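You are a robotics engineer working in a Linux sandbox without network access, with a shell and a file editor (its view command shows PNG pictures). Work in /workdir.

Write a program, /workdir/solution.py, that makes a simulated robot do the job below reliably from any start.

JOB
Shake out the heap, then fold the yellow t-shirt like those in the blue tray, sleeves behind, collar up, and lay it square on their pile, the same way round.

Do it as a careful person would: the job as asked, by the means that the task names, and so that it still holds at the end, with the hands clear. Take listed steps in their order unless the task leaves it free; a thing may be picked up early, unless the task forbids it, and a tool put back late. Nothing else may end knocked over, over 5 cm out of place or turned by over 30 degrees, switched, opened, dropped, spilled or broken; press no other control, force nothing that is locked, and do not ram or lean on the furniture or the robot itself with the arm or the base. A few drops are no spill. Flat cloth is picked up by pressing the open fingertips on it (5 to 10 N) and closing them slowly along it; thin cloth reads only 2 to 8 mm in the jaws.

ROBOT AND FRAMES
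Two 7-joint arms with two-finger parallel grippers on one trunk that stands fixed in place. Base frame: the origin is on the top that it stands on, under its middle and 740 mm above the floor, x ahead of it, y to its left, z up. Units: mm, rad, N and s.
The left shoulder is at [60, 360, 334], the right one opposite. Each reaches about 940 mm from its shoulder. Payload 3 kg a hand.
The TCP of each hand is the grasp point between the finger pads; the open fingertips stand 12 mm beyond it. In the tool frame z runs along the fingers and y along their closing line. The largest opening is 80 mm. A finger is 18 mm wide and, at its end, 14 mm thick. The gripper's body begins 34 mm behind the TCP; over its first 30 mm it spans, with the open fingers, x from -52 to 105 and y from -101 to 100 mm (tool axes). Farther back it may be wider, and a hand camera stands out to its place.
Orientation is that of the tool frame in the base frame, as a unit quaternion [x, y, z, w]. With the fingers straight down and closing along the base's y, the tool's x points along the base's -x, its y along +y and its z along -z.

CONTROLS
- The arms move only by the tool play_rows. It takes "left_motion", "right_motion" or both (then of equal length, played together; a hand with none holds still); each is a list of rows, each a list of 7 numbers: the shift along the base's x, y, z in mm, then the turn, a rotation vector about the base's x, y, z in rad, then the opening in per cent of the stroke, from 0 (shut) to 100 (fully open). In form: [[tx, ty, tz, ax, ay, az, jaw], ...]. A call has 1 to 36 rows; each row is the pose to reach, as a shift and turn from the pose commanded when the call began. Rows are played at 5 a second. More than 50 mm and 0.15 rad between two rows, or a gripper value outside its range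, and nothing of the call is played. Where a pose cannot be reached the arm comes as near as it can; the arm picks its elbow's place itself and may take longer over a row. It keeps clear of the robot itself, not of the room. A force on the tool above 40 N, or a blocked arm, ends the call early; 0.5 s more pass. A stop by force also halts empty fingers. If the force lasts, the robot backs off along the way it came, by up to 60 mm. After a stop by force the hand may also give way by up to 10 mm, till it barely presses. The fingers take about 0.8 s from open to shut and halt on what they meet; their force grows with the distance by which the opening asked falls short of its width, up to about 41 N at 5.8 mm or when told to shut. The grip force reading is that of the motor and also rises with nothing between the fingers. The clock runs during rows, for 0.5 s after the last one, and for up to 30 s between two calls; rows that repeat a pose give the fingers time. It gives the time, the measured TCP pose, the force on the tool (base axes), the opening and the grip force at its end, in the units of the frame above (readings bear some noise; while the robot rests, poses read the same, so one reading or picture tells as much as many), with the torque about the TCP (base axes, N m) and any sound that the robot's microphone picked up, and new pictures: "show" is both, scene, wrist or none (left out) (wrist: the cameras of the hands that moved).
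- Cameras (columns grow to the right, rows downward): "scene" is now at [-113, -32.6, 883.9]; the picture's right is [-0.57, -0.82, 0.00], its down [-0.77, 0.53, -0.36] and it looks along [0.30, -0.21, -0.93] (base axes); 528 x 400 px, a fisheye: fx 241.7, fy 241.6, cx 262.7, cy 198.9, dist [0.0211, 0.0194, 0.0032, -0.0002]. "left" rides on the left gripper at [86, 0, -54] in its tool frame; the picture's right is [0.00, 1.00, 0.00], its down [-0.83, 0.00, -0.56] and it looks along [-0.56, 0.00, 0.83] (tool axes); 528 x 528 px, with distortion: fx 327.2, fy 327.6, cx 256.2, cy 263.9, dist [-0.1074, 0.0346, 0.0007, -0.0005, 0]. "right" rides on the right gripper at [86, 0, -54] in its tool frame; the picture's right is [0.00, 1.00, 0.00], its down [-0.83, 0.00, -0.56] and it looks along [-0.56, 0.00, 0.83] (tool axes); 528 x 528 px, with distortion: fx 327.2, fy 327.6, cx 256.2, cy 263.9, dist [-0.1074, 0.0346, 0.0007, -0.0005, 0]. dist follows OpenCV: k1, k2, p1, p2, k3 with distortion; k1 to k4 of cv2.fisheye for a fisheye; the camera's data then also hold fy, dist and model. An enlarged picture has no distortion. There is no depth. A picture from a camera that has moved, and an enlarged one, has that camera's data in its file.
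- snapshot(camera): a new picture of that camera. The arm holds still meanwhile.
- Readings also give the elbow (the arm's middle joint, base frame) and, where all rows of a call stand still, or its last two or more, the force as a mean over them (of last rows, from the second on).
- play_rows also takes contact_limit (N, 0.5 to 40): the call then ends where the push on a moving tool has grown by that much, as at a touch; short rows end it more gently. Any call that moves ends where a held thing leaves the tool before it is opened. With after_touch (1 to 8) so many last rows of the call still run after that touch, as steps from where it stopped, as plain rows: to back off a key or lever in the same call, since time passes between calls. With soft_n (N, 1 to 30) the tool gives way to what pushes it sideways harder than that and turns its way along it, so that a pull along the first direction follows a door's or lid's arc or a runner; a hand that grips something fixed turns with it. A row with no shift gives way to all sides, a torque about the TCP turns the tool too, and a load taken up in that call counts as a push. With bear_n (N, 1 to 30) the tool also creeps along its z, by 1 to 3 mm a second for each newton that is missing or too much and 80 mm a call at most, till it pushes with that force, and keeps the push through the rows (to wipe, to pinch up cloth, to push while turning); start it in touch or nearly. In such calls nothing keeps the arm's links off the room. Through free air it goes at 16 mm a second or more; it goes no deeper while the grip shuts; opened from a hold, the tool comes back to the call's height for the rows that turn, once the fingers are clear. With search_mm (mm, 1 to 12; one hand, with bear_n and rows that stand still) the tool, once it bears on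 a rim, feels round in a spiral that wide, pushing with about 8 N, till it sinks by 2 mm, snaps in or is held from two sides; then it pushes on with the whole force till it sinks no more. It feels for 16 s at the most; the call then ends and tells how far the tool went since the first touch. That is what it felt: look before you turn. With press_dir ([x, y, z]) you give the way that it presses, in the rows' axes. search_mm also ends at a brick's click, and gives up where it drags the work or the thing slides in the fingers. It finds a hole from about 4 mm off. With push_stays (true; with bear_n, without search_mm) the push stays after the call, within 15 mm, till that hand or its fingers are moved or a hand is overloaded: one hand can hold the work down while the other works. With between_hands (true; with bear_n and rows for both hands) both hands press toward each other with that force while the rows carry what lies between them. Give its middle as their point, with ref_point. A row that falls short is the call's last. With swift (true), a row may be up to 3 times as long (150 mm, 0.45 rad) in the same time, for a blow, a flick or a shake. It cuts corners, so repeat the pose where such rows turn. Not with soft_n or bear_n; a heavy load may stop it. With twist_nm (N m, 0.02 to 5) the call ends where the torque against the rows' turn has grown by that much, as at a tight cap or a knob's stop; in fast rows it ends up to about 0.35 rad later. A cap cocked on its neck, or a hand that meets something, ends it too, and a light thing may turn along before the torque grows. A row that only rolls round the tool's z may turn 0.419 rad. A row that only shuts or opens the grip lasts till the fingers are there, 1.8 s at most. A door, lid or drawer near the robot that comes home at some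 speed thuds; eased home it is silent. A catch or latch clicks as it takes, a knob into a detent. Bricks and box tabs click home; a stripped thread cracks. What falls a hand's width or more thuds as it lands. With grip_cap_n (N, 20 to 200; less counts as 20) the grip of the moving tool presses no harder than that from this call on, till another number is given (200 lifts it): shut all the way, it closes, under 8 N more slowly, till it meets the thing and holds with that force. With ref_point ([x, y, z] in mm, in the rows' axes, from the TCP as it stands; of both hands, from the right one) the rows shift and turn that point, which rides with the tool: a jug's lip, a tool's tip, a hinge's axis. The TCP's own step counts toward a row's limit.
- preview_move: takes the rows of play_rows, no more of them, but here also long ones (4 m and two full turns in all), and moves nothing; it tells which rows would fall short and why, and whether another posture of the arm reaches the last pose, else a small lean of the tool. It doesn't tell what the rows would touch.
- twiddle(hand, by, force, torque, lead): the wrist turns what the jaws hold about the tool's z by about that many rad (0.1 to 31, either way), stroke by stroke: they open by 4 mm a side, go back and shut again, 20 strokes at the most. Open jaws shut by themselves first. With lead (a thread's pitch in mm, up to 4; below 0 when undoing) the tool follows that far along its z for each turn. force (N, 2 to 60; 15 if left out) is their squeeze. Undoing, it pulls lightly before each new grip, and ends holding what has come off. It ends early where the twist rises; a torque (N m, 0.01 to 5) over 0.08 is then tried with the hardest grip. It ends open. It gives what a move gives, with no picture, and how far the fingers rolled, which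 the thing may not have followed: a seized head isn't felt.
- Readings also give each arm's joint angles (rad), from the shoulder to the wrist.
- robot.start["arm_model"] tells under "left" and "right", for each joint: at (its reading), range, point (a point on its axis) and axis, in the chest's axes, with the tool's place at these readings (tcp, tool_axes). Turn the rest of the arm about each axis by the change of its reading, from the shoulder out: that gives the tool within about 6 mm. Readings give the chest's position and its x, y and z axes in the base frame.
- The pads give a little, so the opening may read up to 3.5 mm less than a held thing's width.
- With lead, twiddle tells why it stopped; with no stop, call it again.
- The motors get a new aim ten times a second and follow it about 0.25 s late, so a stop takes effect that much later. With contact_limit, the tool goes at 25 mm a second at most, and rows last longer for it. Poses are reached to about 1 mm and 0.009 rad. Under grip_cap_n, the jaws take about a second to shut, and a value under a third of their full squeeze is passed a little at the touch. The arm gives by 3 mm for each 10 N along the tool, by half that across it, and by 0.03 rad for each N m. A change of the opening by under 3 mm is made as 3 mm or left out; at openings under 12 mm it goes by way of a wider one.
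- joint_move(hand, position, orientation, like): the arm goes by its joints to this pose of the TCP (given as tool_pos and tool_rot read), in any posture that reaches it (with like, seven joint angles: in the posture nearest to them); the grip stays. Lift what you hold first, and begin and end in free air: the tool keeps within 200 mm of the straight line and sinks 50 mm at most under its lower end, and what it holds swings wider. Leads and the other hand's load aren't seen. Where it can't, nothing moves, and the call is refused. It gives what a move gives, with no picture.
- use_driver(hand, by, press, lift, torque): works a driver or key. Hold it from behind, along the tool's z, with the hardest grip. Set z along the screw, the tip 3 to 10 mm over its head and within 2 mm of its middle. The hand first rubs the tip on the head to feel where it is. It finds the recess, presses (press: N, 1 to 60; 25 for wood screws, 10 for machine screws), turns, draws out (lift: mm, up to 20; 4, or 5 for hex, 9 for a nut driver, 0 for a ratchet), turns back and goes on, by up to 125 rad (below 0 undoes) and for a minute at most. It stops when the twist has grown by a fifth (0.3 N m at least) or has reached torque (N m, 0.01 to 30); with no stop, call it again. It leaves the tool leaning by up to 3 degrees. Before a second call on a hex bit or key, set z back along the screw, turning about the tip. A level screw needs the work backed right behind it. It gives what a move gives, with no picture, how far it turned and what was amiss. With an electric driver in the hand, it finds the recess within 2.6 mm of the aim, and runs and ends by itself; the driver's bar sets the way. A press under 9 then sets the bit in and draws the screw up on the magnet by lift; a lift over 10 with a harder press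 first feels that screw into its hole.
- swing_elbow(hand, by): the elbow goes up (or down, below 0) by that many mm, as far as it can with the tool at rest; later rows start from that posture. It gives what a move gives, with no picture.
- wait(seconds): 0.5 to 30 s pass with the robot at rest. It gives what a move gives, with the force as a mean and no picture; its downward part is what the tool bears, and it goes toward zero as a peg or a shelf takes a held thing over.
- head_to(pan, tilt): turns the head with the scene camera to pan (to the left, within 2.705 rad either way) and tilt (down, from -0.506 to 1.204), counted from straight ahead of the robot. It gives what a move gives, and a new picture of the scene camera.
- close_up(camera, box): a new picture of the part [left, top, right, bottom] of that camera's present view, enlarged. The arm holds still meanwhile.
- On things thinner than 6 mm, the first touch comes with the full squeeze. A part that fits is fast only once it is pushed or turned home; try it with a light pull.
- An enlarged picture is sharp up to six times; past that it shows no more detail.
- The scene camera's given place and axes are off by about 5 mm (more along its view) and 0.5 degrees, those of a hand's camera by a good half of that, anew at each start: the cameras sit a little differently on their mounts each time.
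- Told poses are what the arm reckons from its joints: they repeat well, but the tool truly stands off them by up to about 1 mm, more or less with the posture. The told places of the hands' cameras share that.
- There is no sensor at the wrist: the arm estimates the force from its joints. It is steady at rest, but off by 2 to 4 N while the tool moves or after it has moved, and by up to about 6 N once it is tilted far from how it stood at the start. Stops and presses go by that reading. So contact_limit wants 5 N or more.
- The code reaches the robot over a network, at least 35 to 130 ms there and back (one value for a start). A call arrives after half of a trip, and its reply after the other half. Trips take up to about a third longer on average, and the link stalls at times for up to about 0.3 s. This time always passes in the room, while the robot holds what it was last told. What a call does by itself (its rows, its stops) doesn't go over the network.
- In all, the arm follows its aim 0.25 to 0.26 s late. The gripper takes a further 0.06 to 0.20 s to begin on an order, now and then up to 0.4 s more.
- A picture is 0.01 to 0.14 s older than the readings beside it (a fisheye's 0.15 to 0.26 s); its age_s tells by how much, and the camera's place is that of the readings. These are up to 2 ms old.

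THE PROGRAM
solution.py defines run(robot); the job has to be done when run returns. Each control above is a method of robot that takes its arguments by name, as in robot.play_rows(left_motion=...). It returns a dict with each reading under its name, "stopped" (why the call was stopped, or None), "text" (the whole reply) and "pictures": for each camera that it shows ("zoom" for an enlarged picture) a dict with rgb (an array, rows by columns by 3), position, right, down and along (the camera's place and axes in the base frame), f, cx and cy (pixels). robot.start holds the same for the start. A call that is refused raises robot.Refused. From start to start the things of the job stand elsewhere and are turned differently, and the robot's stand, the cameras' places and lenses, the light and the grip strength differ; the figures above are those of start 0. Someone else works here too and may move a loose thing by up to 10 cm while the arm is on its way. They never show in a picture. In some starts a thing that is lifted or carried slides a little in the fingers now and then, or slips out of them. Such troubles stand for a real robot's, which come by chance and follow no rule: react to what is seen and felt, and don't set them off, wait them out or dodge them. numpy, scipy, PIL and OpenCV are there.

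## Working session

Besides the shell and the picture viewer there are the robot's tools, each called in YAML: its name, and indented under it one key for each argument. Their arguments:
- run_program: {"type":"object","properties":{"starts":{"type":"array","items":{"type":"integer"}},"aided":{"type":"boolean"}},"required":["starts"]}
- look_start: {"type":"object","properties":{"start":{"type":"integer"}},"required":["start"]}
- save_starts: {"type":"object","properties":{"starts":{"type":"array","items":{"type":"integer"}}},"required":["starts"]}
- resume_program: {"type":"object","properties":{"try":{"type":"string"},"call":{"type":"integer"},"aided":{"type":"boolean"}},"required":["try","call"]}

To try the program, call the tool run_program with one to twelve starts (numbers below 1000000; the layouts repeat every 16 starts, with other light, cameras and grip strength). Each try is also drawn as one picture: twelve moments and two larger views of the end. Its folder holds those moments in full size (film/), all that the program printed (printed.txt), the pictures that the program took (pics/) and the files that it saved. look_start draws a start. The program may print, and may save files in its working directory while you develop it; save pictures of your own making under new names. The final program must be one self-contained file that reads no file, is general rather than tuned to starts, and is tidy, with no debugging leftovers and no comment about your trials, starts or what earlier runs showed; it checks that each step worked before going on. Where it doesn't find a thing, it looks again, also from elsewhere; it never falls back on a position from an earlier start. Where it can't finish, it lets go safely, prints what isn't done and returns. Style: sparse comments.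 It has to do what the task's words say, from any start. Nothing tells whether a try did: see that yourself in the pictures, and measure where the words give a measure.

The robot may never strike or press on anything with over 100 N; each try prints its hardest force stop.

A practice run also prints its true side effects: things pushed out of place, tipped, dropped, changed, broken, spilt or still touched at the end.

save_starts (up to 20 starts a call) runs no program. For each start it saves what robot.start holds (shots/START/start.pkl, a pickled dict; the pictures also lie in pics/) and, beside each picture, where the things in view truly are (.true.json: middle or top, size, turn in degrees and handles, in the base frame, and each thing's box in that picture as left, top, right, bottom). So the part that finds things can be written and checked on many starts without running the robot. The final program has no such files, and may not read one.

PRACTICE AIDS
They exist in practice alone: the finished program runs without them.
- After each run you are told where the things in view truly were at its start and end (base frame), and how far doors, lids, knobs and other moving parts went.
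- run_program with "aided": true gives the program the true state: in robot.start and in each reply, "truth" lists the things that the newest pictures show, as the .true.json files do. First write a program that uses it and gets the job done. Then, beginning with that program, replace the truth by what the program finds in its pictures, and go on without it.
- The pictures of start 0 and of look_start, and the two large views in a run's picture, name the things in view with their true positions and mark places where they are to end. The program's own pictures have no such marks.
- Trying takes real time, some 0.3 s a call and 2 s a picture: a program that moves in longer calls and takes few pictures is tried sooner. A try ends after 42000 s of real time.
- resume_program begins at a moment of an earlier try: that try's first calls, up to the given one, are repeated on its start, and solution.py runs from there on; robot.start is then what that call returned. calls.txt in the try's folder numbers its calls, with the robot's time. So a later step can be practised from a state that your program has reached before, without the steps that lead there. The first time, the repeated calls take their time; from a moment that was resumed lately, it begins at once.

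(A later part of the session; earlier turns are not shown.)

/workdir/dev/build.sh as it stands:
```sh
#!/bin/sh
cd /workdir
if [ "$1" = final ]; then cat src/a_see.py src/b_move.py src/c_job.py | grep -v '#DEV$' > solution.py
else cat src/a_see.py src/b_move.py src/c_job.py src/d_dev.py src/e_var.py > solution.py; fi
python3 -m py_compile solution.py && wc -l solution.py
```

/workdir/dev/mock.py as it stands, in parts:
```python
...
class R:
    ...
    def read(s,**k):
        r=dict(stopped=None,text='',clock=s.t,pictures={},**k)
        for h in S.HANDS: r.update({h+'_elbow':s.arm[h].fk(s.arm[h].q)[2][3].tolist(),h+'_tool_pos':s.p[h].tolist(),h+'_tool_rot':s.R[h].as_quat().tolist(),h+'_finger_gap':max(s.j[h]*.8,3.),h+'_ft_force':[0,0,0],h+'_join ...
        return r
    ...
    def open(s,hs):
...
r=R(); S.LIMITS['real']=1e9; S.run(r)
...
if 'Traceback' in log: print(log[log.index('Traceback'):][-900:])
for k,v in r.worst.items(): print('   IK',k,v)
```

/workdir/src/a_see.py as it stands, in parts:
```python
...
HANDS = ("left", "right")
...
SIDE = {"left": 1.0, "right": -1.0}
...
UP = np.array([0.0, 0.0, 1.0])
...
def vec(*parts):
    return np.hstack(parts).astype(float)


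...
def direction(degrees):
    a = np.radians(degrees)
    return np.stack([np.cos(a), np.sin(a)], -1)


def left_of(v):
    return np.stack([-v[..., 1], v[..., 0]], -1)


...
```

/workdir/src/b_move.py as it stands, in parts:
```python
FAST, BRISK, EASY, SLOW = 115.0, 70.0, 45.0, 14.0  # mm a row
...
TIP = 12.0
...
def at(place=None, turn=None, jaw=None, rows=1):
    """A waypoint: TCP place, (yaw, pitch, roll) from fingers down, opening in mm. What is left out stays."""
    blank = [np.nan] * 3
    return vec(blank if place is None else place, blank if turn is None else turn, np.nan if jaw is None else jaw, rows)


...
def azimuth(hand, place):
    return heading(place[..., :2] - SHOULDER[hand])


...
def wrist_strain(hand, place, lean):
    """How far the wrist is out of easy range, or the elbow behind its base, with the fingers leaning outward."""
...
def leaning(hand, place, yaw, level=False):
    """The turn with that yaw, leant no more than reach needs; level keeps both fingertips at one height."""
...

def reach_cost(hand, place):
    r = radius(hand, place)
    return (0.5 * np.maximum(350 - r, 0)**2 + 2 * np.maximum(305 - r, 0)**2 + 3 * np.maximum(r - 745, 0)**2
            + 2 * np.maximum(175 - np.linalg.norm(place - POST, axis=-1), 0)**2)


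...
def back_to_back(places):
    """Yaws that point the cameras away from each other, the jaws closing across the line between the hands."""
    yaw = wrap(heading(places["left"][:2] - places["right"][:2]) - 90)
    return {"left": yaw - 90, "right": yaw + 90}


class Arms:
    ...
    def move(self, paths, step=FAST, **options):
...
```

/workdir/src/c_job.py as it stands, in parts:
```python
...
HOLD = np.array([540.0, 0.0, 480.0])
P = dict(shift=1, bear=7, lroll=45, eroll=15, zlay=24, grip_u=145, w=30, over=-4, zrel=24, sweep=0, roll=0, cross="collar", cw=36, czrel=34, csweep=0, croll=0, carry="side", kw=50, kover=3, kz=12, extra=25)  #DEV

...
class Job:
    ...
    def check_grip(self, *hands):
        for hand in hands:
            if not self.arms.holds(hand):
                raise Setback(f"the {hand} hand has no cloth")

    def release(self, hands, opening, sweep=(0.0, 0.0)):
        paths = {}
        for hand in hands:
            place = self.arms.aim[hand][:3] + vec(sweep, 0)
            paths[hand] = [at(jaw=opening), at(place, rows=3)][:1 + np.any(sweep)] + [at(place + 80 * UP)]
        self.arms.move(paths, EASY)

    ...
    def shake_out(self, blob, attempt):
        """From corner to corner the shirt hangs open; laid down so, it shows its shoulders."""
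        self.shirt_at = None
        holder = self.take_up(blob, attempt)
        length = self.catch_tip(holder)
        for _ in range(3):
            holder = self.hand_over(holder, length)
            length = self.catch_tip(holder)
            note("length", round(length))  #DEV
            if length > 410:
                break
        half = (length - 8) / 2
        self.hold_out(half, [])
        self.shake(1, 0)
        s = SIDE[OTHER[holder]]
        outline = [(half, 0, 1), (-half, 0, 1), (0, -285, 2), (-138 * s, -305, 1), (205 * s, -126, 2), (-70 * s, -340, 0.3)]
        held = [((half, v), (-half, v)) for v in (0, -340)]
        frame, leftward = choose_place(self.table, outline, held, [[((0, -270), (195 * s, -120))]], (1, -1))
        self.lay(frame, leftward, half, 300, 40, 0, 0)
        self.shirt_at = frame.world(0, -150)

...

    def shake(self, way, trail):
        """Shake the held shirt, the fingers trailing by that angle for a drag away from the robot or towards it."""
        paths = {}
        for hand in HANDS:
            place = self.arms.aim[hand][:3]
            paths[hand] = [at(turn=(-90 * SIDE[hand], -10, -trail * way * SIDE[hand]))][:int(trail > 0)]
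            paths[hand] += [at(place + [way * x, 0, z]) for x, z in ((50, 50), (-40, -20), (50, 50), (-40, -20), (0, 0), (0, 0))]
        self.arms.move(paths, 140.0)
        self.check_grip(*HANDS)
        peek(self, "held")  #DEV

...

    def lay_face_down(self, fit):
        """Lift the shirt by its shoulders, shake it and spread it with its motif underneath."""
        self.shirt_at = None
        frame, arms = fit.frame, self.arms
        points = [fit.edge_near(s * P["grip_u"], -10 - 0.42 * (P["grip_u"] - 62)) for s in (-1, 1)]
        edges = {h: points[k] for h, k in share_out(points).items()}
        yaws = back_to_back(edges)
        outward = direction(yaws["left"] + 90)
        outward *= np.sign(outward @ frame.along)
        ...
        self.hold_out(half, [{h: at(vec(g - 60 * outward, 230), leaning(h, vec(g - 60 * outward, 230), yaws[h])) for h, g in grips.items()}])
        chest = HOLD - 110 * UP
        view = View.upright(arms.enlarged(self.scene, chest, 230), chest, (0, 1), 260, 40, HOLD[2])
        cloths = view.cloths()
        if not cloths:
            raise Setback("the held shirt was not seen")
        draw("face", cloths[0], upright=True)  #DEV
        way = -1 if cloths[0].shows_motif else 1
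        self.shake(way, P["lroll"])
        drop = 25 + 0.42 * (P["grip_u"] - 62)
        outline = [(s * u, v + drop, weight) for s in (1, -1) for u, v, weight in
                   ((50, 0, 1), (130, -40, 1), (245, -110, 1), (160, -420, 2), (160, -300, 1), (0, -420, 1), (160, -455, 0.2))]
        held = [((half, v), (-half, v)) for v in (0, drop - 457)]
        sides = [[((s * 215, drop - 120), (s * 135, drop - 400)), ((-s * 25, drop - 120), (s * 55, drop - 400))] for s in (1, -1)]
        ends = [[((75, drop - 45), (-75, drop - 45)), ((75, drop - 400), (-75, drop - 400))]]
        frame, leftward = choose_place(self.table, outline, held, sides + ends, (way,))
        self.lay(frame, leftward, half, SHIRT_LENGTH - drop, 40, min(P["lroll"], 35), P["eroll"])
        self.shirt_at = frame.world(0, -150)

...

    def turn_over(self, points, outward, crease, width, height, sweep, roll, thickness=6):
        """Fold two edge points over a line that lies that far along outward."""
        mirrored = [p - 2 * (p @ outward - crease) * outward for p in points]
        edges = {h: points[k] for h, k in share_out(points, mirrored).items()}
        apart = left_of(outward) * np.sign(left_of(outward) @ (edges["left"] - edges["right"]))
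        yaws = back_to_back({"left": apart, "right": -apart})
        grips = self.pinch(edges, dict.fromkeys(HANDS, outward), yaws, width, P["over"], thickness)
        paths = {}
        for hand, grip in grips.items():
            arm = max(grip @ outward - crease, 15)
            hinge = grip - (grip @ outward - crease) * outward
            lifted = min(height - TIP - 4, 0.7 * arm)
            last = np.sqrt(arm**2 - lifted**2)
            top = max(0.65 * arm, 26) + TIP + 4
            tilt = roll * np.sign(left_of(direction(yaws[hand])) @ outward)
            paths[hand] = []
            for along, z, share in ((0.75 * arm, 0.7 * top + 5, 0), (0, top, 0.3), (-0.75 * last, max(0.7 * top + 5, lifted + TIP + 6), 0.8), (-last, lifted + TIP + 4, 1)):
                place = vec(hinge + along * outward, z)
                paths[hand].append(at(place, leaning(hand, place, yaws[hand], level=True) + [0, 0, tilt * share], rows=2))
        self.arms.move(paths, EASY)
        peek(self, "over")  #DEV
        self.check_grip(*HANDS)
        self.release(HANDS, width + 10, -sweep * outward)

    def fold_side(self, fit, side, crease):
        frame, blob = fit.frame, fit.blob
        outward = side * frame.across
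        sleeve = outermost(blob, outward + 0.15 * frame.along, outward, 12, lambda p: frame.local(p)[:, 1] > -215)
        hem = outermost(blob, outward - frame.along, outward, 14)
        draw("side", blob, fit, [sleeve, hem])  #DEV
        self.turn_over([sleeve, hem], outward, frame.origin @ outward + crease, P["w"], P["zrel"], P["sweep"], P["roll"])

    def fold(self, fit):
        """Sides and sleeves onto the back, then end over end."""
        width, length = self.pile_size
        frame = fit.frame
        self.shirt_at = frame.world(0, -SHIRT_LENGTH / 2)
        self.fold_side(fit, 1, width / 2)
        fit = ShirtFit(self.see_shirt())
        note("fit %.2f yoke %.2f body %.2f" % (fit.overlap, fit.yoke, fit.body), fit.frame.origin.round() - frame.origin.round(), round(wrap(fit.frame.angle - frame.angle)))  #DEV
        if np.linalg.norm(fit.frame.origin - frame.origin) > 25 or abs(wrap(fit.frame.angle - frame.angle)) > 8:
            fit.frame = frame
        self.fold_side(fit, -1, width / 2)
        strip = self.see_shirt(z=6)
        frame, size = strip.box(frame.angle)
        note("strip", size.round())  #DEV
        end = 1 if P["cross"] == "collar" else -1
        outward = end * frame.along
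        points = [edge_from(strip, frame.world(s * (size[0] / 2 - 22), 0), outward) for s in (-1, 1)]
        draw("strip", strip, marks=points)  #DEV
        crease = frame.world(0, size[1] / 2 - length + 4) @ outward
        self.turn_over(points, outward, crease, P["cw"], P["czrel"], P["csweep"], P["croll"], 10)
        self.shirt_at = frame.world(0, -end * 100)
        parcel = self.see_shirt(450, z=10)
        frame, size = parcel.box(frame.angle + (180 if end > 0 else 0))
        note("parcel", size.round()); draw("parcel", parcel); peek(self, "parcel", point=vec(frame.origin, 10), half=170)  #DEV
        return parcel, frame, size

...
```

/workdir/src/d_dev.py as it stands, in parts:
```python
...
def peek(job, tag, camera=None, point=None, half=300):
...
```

```bash
cd /workdir; python3 - <<'E'
p='src/c_job.py'; s=open(p).read()
def rep(a,b,n=1):
    global s
    assert s.count(a)>=1,a
    s=s.replace(a,b)
def between(a,b,new):
    global s
    i=s.index(a); j=s.index(b,i); s=s[:i]+new+s[j:]
between("    def shake(","    def lay_face_down(",'''    def shake(self, along):
        places = {h: self.arms.aim[h][:3] for h in HANDS}
        strokes = ((45, 45), (-40, -15), (45, 45), (-40, -15), (0, 0), (0, 0))
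        self.arms.move({h: [at(places[h] + vec(ahead * along, up)) for ahead, up in strokes] for h in HANDS}, 140.0)
        self.check_grip(*HANDS)
        peek(self, "held")  #DEV

    def lay(self, frame, leftward, half, depth, trail=0):
        """Shake the hanging shirt and draw it onto the table so that it trails flat behind the hands.

        Fingers that trail by some angle tip the collar forward.
        """
        ends = {h: frame.origin + half * SIDE[h] * leftward for h in HANDS}
        yaws = back_to_back(ends)

        def waypoint(hand, behind, z, trail):
            place = vec(ends[hand] - behind * frame.along, z)
            if trail:
                return at(place, trailing(hand, place, yaws[hand], -frame.along, trail))
            return at(place, leaning(hand, place, yaws[hand], level=z < 100))

        self.arms.move({h: [waypoint(h, depth + 20, depth + 90, trail)] for h in HANDS}, BRISK)
        self.shake(frame.along)
        self.arms.move({h: [waypoint(h, depth + 40, depth + 35, 0.7 * trail), waypoint(h, depth - 40, depth - 35, 0.5 * trail),
                            waypoint(h, 0, P["zlay"], 0)] for h in HANDS}, P["vlay"])
        self.check_grip(*HANDS)
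        self.release(HANDS, 44)

''')
rep("        self.shake(1, 0)\n","")
rep("300, 40, 0, 0)","300)")
rep('        self.shake(way, P["lroll"])\n','')
rep('SHIRT_LENGTH - drop, 40, min(P["lroll"], 35), P["eroll"])','SHIRT_LENGTH - drop, P["lroll"])')
rep("eroll=15, ","vlay=45.0, ")
rep("width, height, sweep, roll, thickness=6","width, height, sweep, thickness=6")
rep('''            tilt = roll * np.sign(left_of(direction(yaws[hand])) @ outward)\n''','')
rep("for along, z, share in ((0.75 * arm, 0.7 * top + 5, 0), (0, top, 0.3), (-0.75 * last, max(0.7 * top + 5, lifted + TIP + 6), 0.8), (-last, lifted + TIP + 4, 1)):","for along, z in ((0.75 * arm, 0.7 * top + 5), (0, top), (-0.75 * last, max(0.7 * top + 5, lifted + TIP + 6)), (-last, lifted + TIP + 4)):")
rep(" + [0, 0, tilt * share]","")
rep(', P["roll"])',')'); rep(' P["croll"],','')
open(p,'w').write(s)
p='src/b_move.py'; s=open(p).read()
rep("def reach_cost(",'''def trailing(hand, place, yaw, backward, most):
    """The turn with that yaw whose fingers roll towards backward, by as much of that angle as reach allows."""
    rolls = np.arange(0.0, most + 1, 2.5)
    share = backward @ direction(azimuth(hand, place))
    leans = np.degrees(np.arctan(np.tan(np.radians(rolls)) * share))
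    roll = rolls[np.argmin(wrist_strain(hand, place + 25 * UP, leans) - 0.3 * rolls)]
    return vec(yaw, 0, roll * np.sign(left_of(direction(yaw)) @ backward))


def reach_cost(''')
open(p,'w').write(s)
p='dev/mock.py'; s=open(p).read()
rep("for k,v in r.worst.items(): print('   IK',k,v)","for k,v in list(r.worst.items())[:4]: print('   IK',k,str(v).replace('np.float64',''))")
open(p,'w').write(s)
E
cat > src/e_var.py <<'E'
LIMITS = dict(setbacks=2, clock=230, real=5600)
_S1=dict(w=30,over=-4,zrel=24,sweep=0); _S2=dict(w=30,over=3,zrel=22,sweep=25); _S3=dict(w=24,over=-4,zrel=34,sweep=0); _S4=dict(w=36,over=3,zrel=29,sweep=35)
_C1=dict(cross="collar",cw=36,czrel=34,csweep=0); _C2=dict(cross="collar",cw=36,czrel=27,csweep=35); _C3=dict(cross="collar",cw=30,czrel=50,csweep=0); _C4=dict(cross="hem",cw=36,czrel=30,csweep=25)
def _v(s,c,carry,kw,gu,lroll,vlay,**k): return dict(s,**c,carry=carry,kw=kw,grip_u=gu,lroll=lroll,vlay=vlay,**k)
VARIANTS = {10:_v(_S1,_C1,"side",50,145,45,45),13:_v(_S2,_C2,"collar",50,165,65,70),14:_v(_S3,_C3,"fold",50,145,65,70),7:_v(_S4,_C4,"collar",60,185,45,70),
 1:_v(_S2,_C1,"collar",60,145,65,45),2:_v(_S1,_C2,"fold",50,165,45,45,shift=0),3:_v(_S3,_C4,"fold",50,145,45,70,shift=0),5:_v(_S4,_C3,"collar",65,145,65,45),
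 8:_v(_S1,_C4,"fold",50,165,65,45),9:_v(_S2,_C3,"collar",45,145,45,45,shift=0),12:_v(_S3,_C2,"fold",36,165,45,70),4:_v(_S4,_C1,"corner",60,185,65,45,shift=0)}
E
dev/build.sh; for s in 10 13 1 5 9 12; do (python3 dev/mock.py $s 1 & python3 dev/mock.py $((s)) -1 >/dev/null 2>&1 --; wait) >/dev/null 2>&1; (python3 dev/mock.py $s 1; python3 dev/mock.py $s -1) 2>&1 | cut -c1-170; done
```

```text
1125 solution.py
== 10 1 t=111 ['place [340. 140.] 160 cost 70', 'place [560. 140.] 50 cost 897', 'carry cost 91 [ 453. -141.] [511. 492.] 149 49 2', 'END']
   IK (58, 'left') ([356.0, 254.0, 110.0], 0, (0.05), [0.6, -0.2, -0.3, 3.0, -0.2, 0.3, -1.8])
== 10 -1 t=117 ['place [340. 140.] 160 cost 70', 'place [320. 160.] 130 cost 489', 'carry cost 63 [ 435. -122.] [506. 595.] 148 -229 2', 'END']
== 13 1 t=112 ['place [340. 140.] 160 cost 70', 'place [ 560. -120.] -50 cost 889', 'carry cost 37 [304. 194.] [459. 537.] 181 -139 -91', 'END']
   IK (49, 'right') ([349.0, -237.0, 110.0], 0, (0.05), [0.7, -0.2, -0.3, 3.0, -0.2, 0.3, -1.8])
== 13 -1 t=118 ['place [340. 140.] 160 cost 70', 'place [320. 140.] 140 cost 458', 'carry cost 52 [ 631. -116.] [459. 537.] 180 -130 88', 'END']
== 1 1 t=114 ['place [ 320. -140.] -150 cost 100', 'place [ 560. -140.] -50 cost 545', 'carry cost 36 [305. 171.] [ 514. -467.] 171 40 -42', 'END']
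   IK (49, 'right') ([350.0, -256.0, 110.0], 0, (0.05), [0.6, -0.2, -0.3, 3.0, -0.2, 0.4, -1.8])
== 1 -1 t=117 ['place [ 320. -140.] -150 cost 100', 'place [ 300. -120.] -140 cost 609', 'carry cost 30 [613. 144.] [ 515. -466.] 173 130 137', 'END']
   IK (67, 'right') ([329.0, -199.0, 110.0], 0, (0.04), [0.8, -0.2, -0.4, 3.0, -0.2, 0.3, -1.6])
   IK (82, 'right', 'elbow') ([380.0, -612.0, 277.0], 86)
== 5 1 t=114 ['place [320. 160.] 150 cost 71', 'place [560. 200.] 40 cost 4836', 'carry cost 93 [257. -54.] [787. 421.] 163 -49 -132', 'END']
   IK (42, 'left', 'elbow') ([175.0, 68.0, 450.0], 186)
   IK (43, 'left', 'elbow') ([175.0, 68.0, 450.0], 184)
   IK (45, 'left', 'elbow') ([294.0, 168.0, 235.0], 122)
   IK (74, 'left', 'elbow') ([424.0, 276.0, 297.0], 92)
== 5 -1 t=117 ['place [320. 160.] 150 cost 71', 'place [340. 220.] 130 cost 970', 'carry cost 104 [602. -85.] [787. 421.] 165 -140 47', 'END']
== 9 1 t=114 ['place [320. 160.] 150 cost 71', 'place [560. 200.] 40 cost 4777', 'carry cost 93 [261. -52.] [773. 464.] 181 -49 -132', 'END']
   IK (42, 'left', 'elbow') ([175.0, 68.0, 450.0], 186)
   IK (43, 'left', 'elbow') ([175.0, 68.0, 450.0], 185)
   IK (45, 'left', 'elbow') ([294.0, 168.0, 235.0], 122)
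   IK (58, 'left') ([374.0, 354.0, 110.0], 0, (0.05), [0.4, -0.2, -0.5, 3.0, -0.3, 0.3, -2.3])
== 9 -1 t=117 ['place [320. 160.] 150 cost 71', 'place [340. 220.] 130 cost 956', 'carry cost 102 [601. -83.] [771. 465.] 185 -139 47', 'END']
== 12 1 t=111 ['place [300. 120.] 150 cost 1069', 'place [520. -80.] -50 cost 10518', 'carry cost 69 [413.  57.] [ 296. -540.] 197 40 -42', 'END']
   IK (73, 'left') ([340.0, 270.0, 107.0], 13, (0.0), [0.4, -0.2, -0.1, 3.0, -0.0, 0.3, -2.1])
   IK (74, 'left') ([365.0, 289.0, 146.0], 0, (0.01), [0.3, -0.3, -0.0, 3.0, -0.0, 0.5, -1.9])
== 12 -1 t=113 ['place [300. 120.] 150 cost 1069', 'place [280. -60.] -140 cost 4905', 'carry cost 73 [418.  56.] [ 295. -540.] 200 130 137', 'END']
   IK (43, 'left', 'elbow') ([423.0, 278.0, 487.0], 87)
   IK (45, 'left', 'elbow') ([343.0, 212.0, 233.0], 89)
```

run_program:
  starts: [10,13,14,7,1,2,3,5,8,9,12,4]
  aided: true

```text
start 10: the program ran to its end; ended at 180 s after 111 calls; force stops 0; side effects: shirt is still touched; picture: runs/010_start10/film.png
truly, at the start (base frame, mm): yellow t-shirt middle [364.0, 270.0, 31.0], its own corners (two of the hem, then the upper outer ends) [[325.0, 289.0, 2.0], [385.0, 294.0, 1.0], [441.0, 322.0, 1.0], [327.0, 223.0, 1.0]], the middle of its top edge [422.0, 267.0, 22.0], 20% lying open; folded yellow t-shirt middle [509.0, 543.0, 35.0], turned 93.0 degrees; folded yellow t-shirt middle [497.0, 537.0, 14.0], turned 91.0 degrees; shirt tray middle [512.0, 538.0, 6.0], turned 92.0 degrees
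truly, at the end (base frame, mm): yellow t-shirt middle [564.0, -78.0, 462.0], its own corners (two of the hem, then the upper outer ends) [[576.0, -77.0, 716.0], [573.0, -127.0, 452.0], [597.0, -101.0, 249.0], [519.0, -44.0, 408.0]], the middle of its top edge [526.0, -107.0, 302.0], 9% lying open
Trying again: the left hand has no cloth
quit

start 13: the program ran to its end; ended at 183 s after 124 calls; force stops 3, the hardest at 40 N; side effects: shirt is still touched; picture: runs/010_start13/film.png
truly, at the start (base frame, mm): yellow t-shirt middle [348.0, 249.0, 31.0], its own corners (two of the hem, then the upper outer ends) [[314.0, 275.0, 2.0], [373.0, 268.0, 1.0], [433.0, 285.0, 1.0], [302.0, 210.0, 1.0]], the middle of its top edge [405.0, 236.0, 22.0], 20% lying open; folded yellow t-shirt middle [525.0, 535.0, 35.0], turned 89.0 degrees; folded yellow t-shirt middle [515.0, 533.0, 14.0], turned 87.0 degrees; shirt tray middle [528.0, 531.0, 6.0], turned 88.0 degrees
truly, at the end (base frame, mm): yellow t-shirt middle [587.0, 524.0, 60.0], its own corners (two of the hem, then the upper outer ends) [[572.0, 470.0, 51.0], [562.0, 556.0, 47.0], [553.0, 539.0, 59.0], [505.0, 531.0, 47.0]], the middle of its top edge [496.0, 549.0, 49.0], 27% lying open; folded yellow t-shirt middle [523.0, 535.0, 35.0], turned 89.0 degrees; folded yellow t-shirt middle [513.0, 533.0, 14.0], turned 87.0 degrees; shirt tray middle [526.0, 531.0, 6.0], turned 88.0 degrees
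Trying again: stopped in row 1 (right hand): the force on the tool passed its limit at 40 N (the readings are from after the stop); the commanded pose is now the measured one
Trying again: stopped in row 1 (right hand): the force on the tool passed its limit at 40 N (the readings are from after the stop); the commanded pose is now the measured one
Trying again: stopped in row 2 (left hand): the force on the tool passed its limit at 40 N (the readings are from after the stop); the commanded pose is now the measured one
quit

start 14: the program ran to its end; ended at 167 s after 112 calls; force stops 1, the hardest at 40 N; side effects: shirt is still touched; picture: runs/010_start14/film.png
truly, at the start (base frame, mm): yellow t-shirt middle [377.0, 376.0, 31.0], its own corners (two of the hem, then the upper outer ends) [[348.0, 409.0, 2.0], [405.0, 390.0, 1.0], [468.0, 394.0, 1.0], [324.0, 348.0, 1.0]], the middle of its top edge [429.0, 352.0, 22.0], 20% lying open; folded yellow t-shirt middle [421.0, 648.0, 35.0], turned 93.0 degrees; folded yellow t-shirt middle [410.0, 643.0, 14.0], turned 90.0 degrees; shirt tray middle [424.0, 644.0, 6.0], turned 91.0 degrees
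truly, at the end (base frame, mm): yellow t-shirt middle [475.0, -35.0, 6.0], its own corners (two of the hem, then the upper outer ends) [[213.0, 42.0, 11.0], [456.0, 232.0, 6.0], [702.0, 44.0, 7.0], [351.0, -261.0, 4.0]], the middle of its top edge [584.0, -161.0, 2.0], 90% lying open
Trying again: stopped in row 10 (right hand): the force on the tool passed its limit at 40 N (the readings are from after the stop); the commanded pose is now the measured one
quit

start 7: the program ran to its end; ended at 192 s after 127 calls; force stops 0; side effects: shirt is still touched; picture: runs/010_start7/film.png
truly, at the start (base frame, mm): yellow t-shirt middle [322.0, 470.0, 31.0], its own corners (two of the hem, then the upper outer ends) [[293.0, 503.0, 2.0], [350.0, 484.0, 1.0], [413.0, 488.0, 1.0], [269.0, 442.0, 1.0]], the middle of its top edge [375.0, 446.0, 22.0], 20% lying open; folded yellow t-shirt middle [489.0, 753.0, 35.0], turned 91.0 degrees; folded yellow t-shirt middle [479.0, 749.0, 14.0], turned 88.0 degrees; shirt tray middle [492.0, 748.0, 6.0], turned 90.0 degrees
truly, at the end (base frame, mm): yellow t-shirt middle [579.0, 223.0, 265.0], its own corners (two of the hem, then the upper outer ends) [[578.0, 201.0, 495.0], [561.0, 275.0, 286.0], [519.0, 254.0, 62.0], [525.0, 240.0, 185.0]], the middle of its top edge [594.0, 283.0, 114.0], 12% lying open
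quit

start 1: the program ran to its end; ended at 199 s after 138 calls; force stops 3, the hardest at 49 N; side effects: shirt is still touched; picture: runs/010_start1/film.png
truly, at the start (base frame, mm): yellow t-shirt middle [397.0, -196.0, 31.0], its own corners (two of the hem, then the upper outer ends) [[435.0, -176.0, 2.0], [404.0, -226.0, 1.0], [393.0, -288.0, 1.0], [381.0, -138.0, 1.0]], the middle of its top edge [361.0, -241.0, 22.0], 20% lying open; folded yellow t-shirt middle [479.0, -511.0, 35.0], turned -43.0 degrees; folded yellow t-shirt middle [483.0, -500.0, 14.0], turned -45.0 degrees; shirt tray middle [474.0, -510.0, 6.0], turned -44.0 degrees
truly, at the end (base frame, mm): yellow t-shirt middle [440.0, -497.0, 53.0], its own corners (two of the hem, then the upper outer ends) [[368.0, -383.0, 13.0], [464.0, -366.0, 44.0], [482.0, -505.0, 47.0], [498.0, -494.0, 48.0]], the middle of its top edge [526.0, -504.0, 71.0], 31% lying open; folded yellow t-shirt middle [485.0, -507.0, 35.0], turned -43.0 degrees; folded yellow t-shirt middle [489.0, -496.0, 14.0], turned -45.0 degrees; shirt tray middle [480.0, -506.0, 6.0], turned -44.0 degrees
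Trying again: stopped in row 10 (right hand): the force on the tool passed its limit at 40 N (the readings are from after the stop); the commanded pose is now the measured one
Trying again: stopped in row 10 (right hand): the force on the tool passed its limit at 40 N (the readings are from after the stop); the commanded pose is now the measured one
Trying again: stopped in row 2 (right hand): the force on the tool passed its limit at 49 N (the readings are from after the stop); the commanded pose is now the measured one
quit

start 2: the program ran to its end; ended at 176 s after 115 calls; force stops 0; side effects: shirt is still touched; picture: runs/010_start2/film.png
truly, at the start (base frame, mm): yellow t-shirt middle [454.0, 375.0, 31.0], its own corners (two of the hem, then the upper outer ends) [[444.0, 417.0, 2.0], [485.0, 374.0, 1.0], [542.0, 348.0, 1.0], [394.0, 374.0, 1.0]], the middle of its top edge [488.0, 328.0, 22.0], 20% lying open; folded yellow t-shirt middle [747.0, 453.0, 35.0], turned 47.0 degrees; folded yellow t-shirt middle [737.0, 457.0, 14.0], turned 44.0 degrees
truly, at the end (base frame, mm): yellow t-shirt middle [349.0, 179.0, 11.0], its own corners (two of the hem, then the upper outer ends) [[392.0, 444.0, 2.0], [502.0, 175.0, 3.0], [200.0, 9.0, 9.0], [467.0, 161.0, 1.0]], the middle of its top edge [262.0, 46.0, 2.0], 44% lying open; folded yellow t-shirt middle [737.0, 457.0, 14.0], turned 44.0 degrees; shirt tray middle [746.0, 448.0, 6.0], turned 46.0 degrees; folded yellow t-shirt middle [747.0, 453.0, 35.0], turned 47.0 degrees
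Trying again: the left hand has no cloth
Trying again: the hanging shirt was not seen
quit

start 3: the program ran to its end; ended at 174 s after 118 calls; force stops 0; side effects: shirt is still touched; picture: runs/010_start3/film.png
truly, at the start (base frame, mm): yellow t-shirt middle [345.0, -93.0, 31.0], its own corners (two of the hem, then the upper outer ends) [[388.0, -84.0, 2.0], [344.0, -124.0, 1.0], [316.0, -181.0, 1.0], [346.0, -33.0, 1.0]], the middle of its top edge [298.0, -127.0, 22.0], 20% lying open; folded yellow t-shirt middle [410.0, -444.0, 35.0], turned -44.0 degrees; folded yellow t-shirt middle [414.0, -434.0, 14.0], turned -46.0 degrees; shirt tray middle [405.0, -443.0, 6.0], turned -45.0 degrees
truly, at the end (base frame, mm): yellow t-shirt middle [276.0, 205.0, 329.0], its own corners (two of the hem, then the upper outer ends) [[119.0, 102.0, 160.0], [356.0, 296.0, 102.0], [420.0, 329.0, 360.0], [209.0, 71.0, 397.0]], the middle of its top edge [315.0, 203.0, 375.0], 16% lying open
Trying again: the right hand has no cloth
quit

start 5: the program ran to its end; ended at 151 s after 109 calls; force stops 0; side effects: shirt is still touched; picture: runs/010_start5/film.png
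truly, at the start (base frame, mm): yellow t-shirt middle [490.0, 325.0, 31.0], its own corners (two of the hem, then the upper outer ends) [[498.0, 368.0, 2.0], [518.0, 311.0, 1.0], [559.0, 264.0, 1.0], [435.0, 349.0, 1.0]], the middle of its top edge [503.0, 268.0, 22.0], 20% lying open
truly, at the end (base frame, mm): yellow t-shirt middle [570.0, 52.0, 604.0], its own corners (two of the hem, then the upper outer ends) [[512.0, 103.0, 511.0], [530.0, 49.0, 492.0], [608.0, 33.0, 474.0], [554.0, 30.0, 495.0]], the middle of its top edge [575.0, 40.0, 541.0], 11% lying open
Trying again: the left hand has no cloth
Trying again: the left hand has no cloth
Trying again: the lowest tip was not caught
quit

start 8: the program ran to its end; ended at 171 s after 111 calls; force stops 0; side effects: shirt is still touched; picture: runs/010_start8/film.png
truly, at the start (base frame, mm): yellow t-shirt middle [330.0, -91.0, 31.0], its own corners (two of the hem, then the upper outer ends) [[373.0, -86.0, 2.0], [326.0, -122.0, 1.0], [294.0, -176.0, 1.0], [336.0, -31.0, 1.0]], the middle of its top edge [280.0, -121.0, 22.0], 20% lying open; folded yellow t-shirt middle [420.0, -425.0, 35.0], turned -41.0 degrees; folded yellow t-shirt middle [424.0, -411.0, 14.0], turned -44.0 degrees; shirt tray middle [414.0, -424.0, 6.0], turned -42.0 degrees
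truly, at the end (base frame, mm): yellow t-shirt middle [386.0, 52.0, 8.0], its own corners (two of the hem, then the upper outer ends) [[173.0, -107.0, 9.0], [430.0, -27.0, 2.0], [407.0, 328.0, 6.0], [490.0, -150.0, 8.0]], the middle of its top edge [528.0, 103.0, 11.0], 57% lying open; folded yellow t-shirt middle [424.0, -411.0, 14.0], turned -44.0 degrees; folded yellow t-shirt middle [420.0, -425.0, 35.0], turned -41.0 degrees; shirt tray middle [414.0, -424.0, 6.0], turned -42.0 degrees
quit

start 9: the program ran to its end; ended at 136 s after 87 calls; force stops 0; side effects: none; picture: runs/010_start9/film.png
truly, at the start (base frame, mm): yellow t-shirt middle [519.0, 374.0, 31.0], its own corners (two of the hem, then the upper outer ends) [[520.0, 418.0, 2.0], [548.0, 365.0, 1.0], [597.0, 325.0, 1.0], [460.0, 390.0, 1.0]], the middle of its top edge [540.0, 320.0, 22.0], 20% lying open
truly, at the end (base frame, mm): yellow t-shirt middle [368.0, 173.0, 10.0], its own corners (two of the hem, then the upper outer ends) [[411.0, 398.0, 9.0], [515.0, 113.0, 2.0], [196.0, -41.0, 15.0], [445.0, 357.0, 1.0]], the middle of its top edge [395.0, 100.0, 2.0], 40% lying open
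Trying again: the left hand has no cloth
Trying again: the left hand has no cloth
Trying again: the left hand has no cloth
quit

start 12: the program ran to its end; ended at 186 s after 118 calls; force stops 0; side effects: shirt is still touched; picture: runs/010_start12/film.png
truly, at the start (base frame, mm): yellow t-shirt middle [362.0, -110.0, 31.0], its own corners (two of the hem, then the upper outer ends) [[405.0, -104.0, 2.0], [358.0, -141.0, 1.0], [327.0, -196.0, 1.0], [367.0, -50.0, 1.0]], the middle of its top edge [312.0, -141.0, 22.0], 20% lying open; folded yellow t-shirt middle [354.0, -483.0, 35.0], turned -43.0 degrees; folded yellow t-shirt middle [358.0, -473.0, 14.0], turned -46.0 degrees; shirt tray middle [349.0, -482.0, 6.0], turned -45.0 degrees
truly, at the end (base frame, mm): yellow t-shirt middle [452.0, 48.0, 6.0], its own corners (two of the hem, then the upper outer ends) [[254.0, 168.0, 24.0], [385.0, 272.0, 5.0], [661.0, 97.0, -25.0], [517.0, -30.0, 12.0]], the middle of its top edge [540.0, -86.0, 1.0], 67% lying open; folded yellow t-shirt middle [358.0, -473.0, 14.0], turned -46.0 degrees; folded yellow t-shirt middle [354.0, -483.0, 35.0], turned -43.0 degrees; shirt tray middle [349.0, -482.0, 6.0], turned -45.0 degrees
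Trying again: the right hand has no cloth
Trying again: a pose was out of reach
quit

start 4: the program ran to its end; ended at 164 s after 103 calls; force stops 0; side effects: shirt is still touched; picture: runs/010_start4/film.png
truly, at the start (base frame, mm): yellow t-shirt middle [334.0, -119.0, 31.0], its own corners (two of the hem, then the upper outer ends) [[376.0, -107.0, 2.0], [334.0, -150.0, 1.0], [310.0, -208.0, 1.0], [332.0, -58.0, 1.0]], the middle of its top edge [289.0, -155.0, 22.0], 20% lying open; folded yellow t-shirt middle [406.0, -439.0, 35.0], turned -46.0 degrees; folded yellow t-shirt middle [412.0, -430.0, 14.0], turned -48.0 degrees; shirt tray middle [401.0, -437.0, 6.0], turned -47.0 degrees
truly, at the end (base frame, mm): yellow t-shirt middle [569.0, 38.0, 474.0], its own corners (two of the hem, then the upper outer ends) [[584.0, 61.0, 737.0], [608.0, -28.0, 495.0], [553.0, 59.0, 247.0], [612.0, 12.0, 412.0]], the middle of its top edge [524.0, 76.0, 309.0], 9% lying open
quit
```

resume_program:
  try: "008_start12"
  call: 47
  aided: true

```text
start 12: the program ran to its end; ended at 237 s after 112 calls; force stops 0; side effects: shirt is still touched; picture: runs/011_start12/film.png
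truly, at the start (base frame, mm): yellow t-shirt middle [362.0, -110.0, 31.0], its own corners (two of the hem, then the upper outer ends) [[405.0, -104.0, 2.0], [358.0, -141.0, 1.0], [327.0, -196.0, 1.0], [367.0, -50.0, 1.0]], the middle of its top edge [312.0, -141.0, 22.0], 20% lying open; folded yellow t-shirt middle [354.0, -483.0, 35.0], turned -43.0 degrees; folded yellow t-shirt middle [358.0, -473.0, 14.0], turned -46.0 degrees; shirt tray middle [349.0, -482.0, 6.0], turned -45.0 degrees
truly, at the end (base frame, mm): yellow t-shirt middle [563.0, -56.0, 507.0], its own corners (two of the hem, then the upper outer ends) [[572.0, -67.0, 267.0], [540.0, -91.0, 420.0], [544.0, -82.0, 711.0], [526.0, -87.0, 321.0]], the middle of its top edge [481.0, -29.0, 574.0], 10% lying open
Trying again: the right hand has no cloth
Trying again: the right hand has no cloth
quit
```

```bash
cd /workdir; head -1 runs/010_start12/log.txt | tail -c 12; head -1 runs/011_start12/log.txt | tail -c 12; stat -c '%y %n' runs/010_start12/log.txt runs/011_start12/log.txt runs/011_start12/solution.py; cat > dev/s.sh <<'E'
#!/bin/sh
for d in "$@"; do echo "== $d"; grep -v ' mv \| draw \| peek \| tip \| start \| TEXT play_rows stopped\|TEXT play_rows None [lr][a-z]* hand: *$' /workdir/runs/$d/log.txt | sed 's/shirt area/A/; s/SETBACK/SB/; s/the force on the tool passed.*/FORCE/' | cut -c1-130 | tr '\n' ' '; echo; done
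E
chmod +x dev/s.sh; dev/s.sh 011_start12 010_start13 010_start1; grep -m3 'TEXT' runs/011_start12/log.txt
```

```text
0} 22:23:20
0} 00:13:48
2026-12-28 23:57:25.154173581 +0000 runs/010_start12/log.txt
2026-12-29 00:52:20.259049718 +0000 runs/011_start12/log.txt
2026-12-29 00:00:57.145891606 +0000 runs/011_start12/solution.py
== 011_start12
[6 70s] pile [ 350. -476.] 45 [185. 224.] top 38.8 rays 17 [6 70s] edges [(-44, 478), (43, 550)] [8 72s] A 142356 False fit 0.98 yoke 0.89 body 0.85 [12 78s] SB the right hand has no cloth [19 87s] A 140164 False fit 0.96 yoke 0.93 body 0.83 [28 100s] fit 0.95 yoke 0.73 body 0.51 [ 1. -2.] 0 [32 107s] SB the right hand has no cloth [39 117s] A 109224 False fit 0.90 yoke 0.65 body 0.31 [45 126s] place [520. 140.] 50 cost 8457 [52 138s] A 121132 False fit 0.90 yoke 0.65 body 0.35 [58 147s] place [520. -80.] -50 cost 9061 [65 160s] A 113872 False fit 0.82 yoke 0.56 body 0.19 [84 189s] length 434 [85 192s] place [300. 120.] 150 cost 684 [92 204s] A 93740 False fit 0.81 yoke 0.91 body 0.20 [112 237s] QUIT 
== 010_start13
[6 6s] pile [524. 535.] -180 [184. 224.] top 39.6 rays 26 [6 6s] edges [(90, 430), (-1, 722), (92, 378)] [8 8s] A 29152 False None [27 37s] length 484 [28 39s] place [340. 160.] 150 cost 81 [35 51s] A 98292 False fit 0.91 yoke 0.89 body 0.30 [41 60s] place [ 560. -120.] -50 cost 1360 [48 73s] A 144252 False fit 0.94 yoke 0.38 body 0.90 [54 81s] place [ 560. -120.] -50 cost 1362 [61 92s] A 141120 False fit 0.93 yoke 0.40 body 0.90 [66 99s] SB stopped in row 1 (right hand): FORCE [73 110s] A 138916 False fit 0.92 yoke 0.43 body 0.88 [78 117s] SB stopped in row 1 (right hand): FORCE [85 127s] A 133504 False fit 0.92 yoke 0.51 body 0.62 [94 140s] fit 0.88 yoke 0.67 body 0.14 [-11.   6.] -8 [103 152s] strip [219. 432.] [112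 167s] parcel [236. 205.] [113 167s] carry cost 33 [360. 191.] [475. 535.] 152 -148 -90 [123 183s] SB stopped in row 2 (left hand): FORCE [124 183s] QUIT 
== 010_start1
[6 6s] pile [ 480. -509.] 46 [187. 227.] top 40.2 rays 31 [6 6s] edges [(-44, 593), (44, 550), (-48, 570)] [8 9s] A 29072 False None [35 42s] length 450 [36 45s] place [ 320. -140.] -150 cost 115 [43 55s] A 85720 False fit 0.89 yoke 0.92 body 0.26 [49 63s] place [ 300. -120.] -140 cost 616 [56 77s] A 139204 False fit 0.93 yoke 0.87 body 0.41 [58 83s] SB stopped in row 10 (right hand): FORCE [65 90s] A 134344 False fit 0.95 yoke 0.84 body 0.55 [67 95s] SB stopped in row 10 (right hand): FORCE [74 103s] A 128376 False fit 0.93 yoke 0.77 body 0.32 [80 111s] place [ 300. -120.] -140 cost 616 [87 125s] A 150668 False fit 0.95 yoke 0.91 body 0.59 [93 133s] place [ 300. -120.] -140 cost 616 [100 147s] A 136636 False fit 0.95 yoke 0.52 body 0.73 [109 159s] fit 0.92 yoke 0.38 body 0.54 [-1.  1.] 0 [118 172s] strip [210. 410.] [127 184s] parcel [225. 206.] [128 184s] carry cost 30 [591. 118.] [ 502. -487.] 133 127 135 [138 199s] SB stopped in row 2 (right hand): FORCE [138 199s] QUIT 
```

```bash
cd /workdir; ls runs/011_start12/d* | xargs -n1 basename | tr '\n' ' '; echo; ls runs/010_start13/d* | xargs -n1 basename | tr '\n' ' '; echo;  ls runs/010_start1/d* | xargs -n1 basename | tr '\n' ' '
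```

```text
d01_state.png d02_side.png d03_pinch.png d04_pinch.png d05_setback.png d06_state.png d07_side.png d08_pinch.png d09_pinch.png d10_over.png d11_side.png d12_pinch.png d13_pinch.png d14_setback.png d15_state.png d16_shoulders.png d17_pinch.png d18_pinch.png d19_face.png d20_held.png d21_state.png d22_shoulders.png d23_pinch.png d24_pinch.png d25_face.png d26_held.png d27_state.png d28_pinch.png d29_tip.png d30_tip.png d31_hang.png d32_caught.png d33_tip.png d34_tip.png d35_hang.png d36_caught.png d37_held.png d38_state.png d39_pinch.png d40_tip.png d41_tip.png d42_hang.png d43_caught.png d44_tip.png d45_tip.png d46_hang.png 
d01_state.png d02_tip.png d03_tip.png d04_hang.png d05_caught.png d06_tip.png d07_tip.png d08_hang.png d09_caught.png d10_held.png d11_state.png d12_shoulders.png d13_pinch.png d14_pinch.png d15_face.png d16_held.png d17_state.png d18_shoulders.png d19_pinch.png d20_pinch.png d21_face.png d22_held.png d23_state.png d24_side.png d25_pinch.png d26_pinch.png d27_setback.png d28_state.png d29_side.png d30_pinch.png d31_pinch.png d32_setback.png d33_state.png d34_side.png d35_pinch.png d36_pinch.png d37_over.png d38_side.png d39_pinch.png d40_pinch.png d41_over.png d42_strip.png d43_pinch.png d44_pinch.png d45_over.png d46_parcel.png d47_parcel.png d48_pinch.png d49_lifted.png d50_carried.png d51_placed.png d52_setback.png 
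d01_state.png d02_tip.png d03_tip.png d04_hang.png d05_caught.png d06_tip.png d07_tip.png d08_hang.png d09_caught.png d10_tip.png d11_tip.png d12_hang.png d13_caught.png d14_held.png d15_state.png d16_shoulders.png d17_pinch.png d18_pinch.png d19_face.png d20_held.png d21_state.png d22_shoulders.png d23_setback.png d24_state.png d25_shoulders.png d26_setback.png d27_state.png d28_shoulders.png d29_pinch.png d30_pinch.png d31_face.png d32_held.png d33_state.png d34_shoulders.png d35_pinch.png d36_pinch.png d37_face.png d38_held.png d39_state.png d40_side.png d41_pinch.png d42_pinch.png d43_over.png d44_side.png d45_pinch.png d46_pinch.png d47_over.png d48_strip.png d49_pinch.png d50_pinch.png d51_over.png d52_parcel.png d53_parcel.png d54_pinch.png d55_lifted.png d56_carried.png d57_placed.png 
```

```bash
cd /workdir; ls; wc -l src/*; ls tries 2>/dev/null | tail -40
```

```text
__pycache__
dev
pics
runs
shots
solution.py
src
start0
view
  313 src/a_see.py
  207 src/b_move.py
  530 src/c_job.py
   68 src/d_dev.py
    7 src/e_var.py
 1125 total
```

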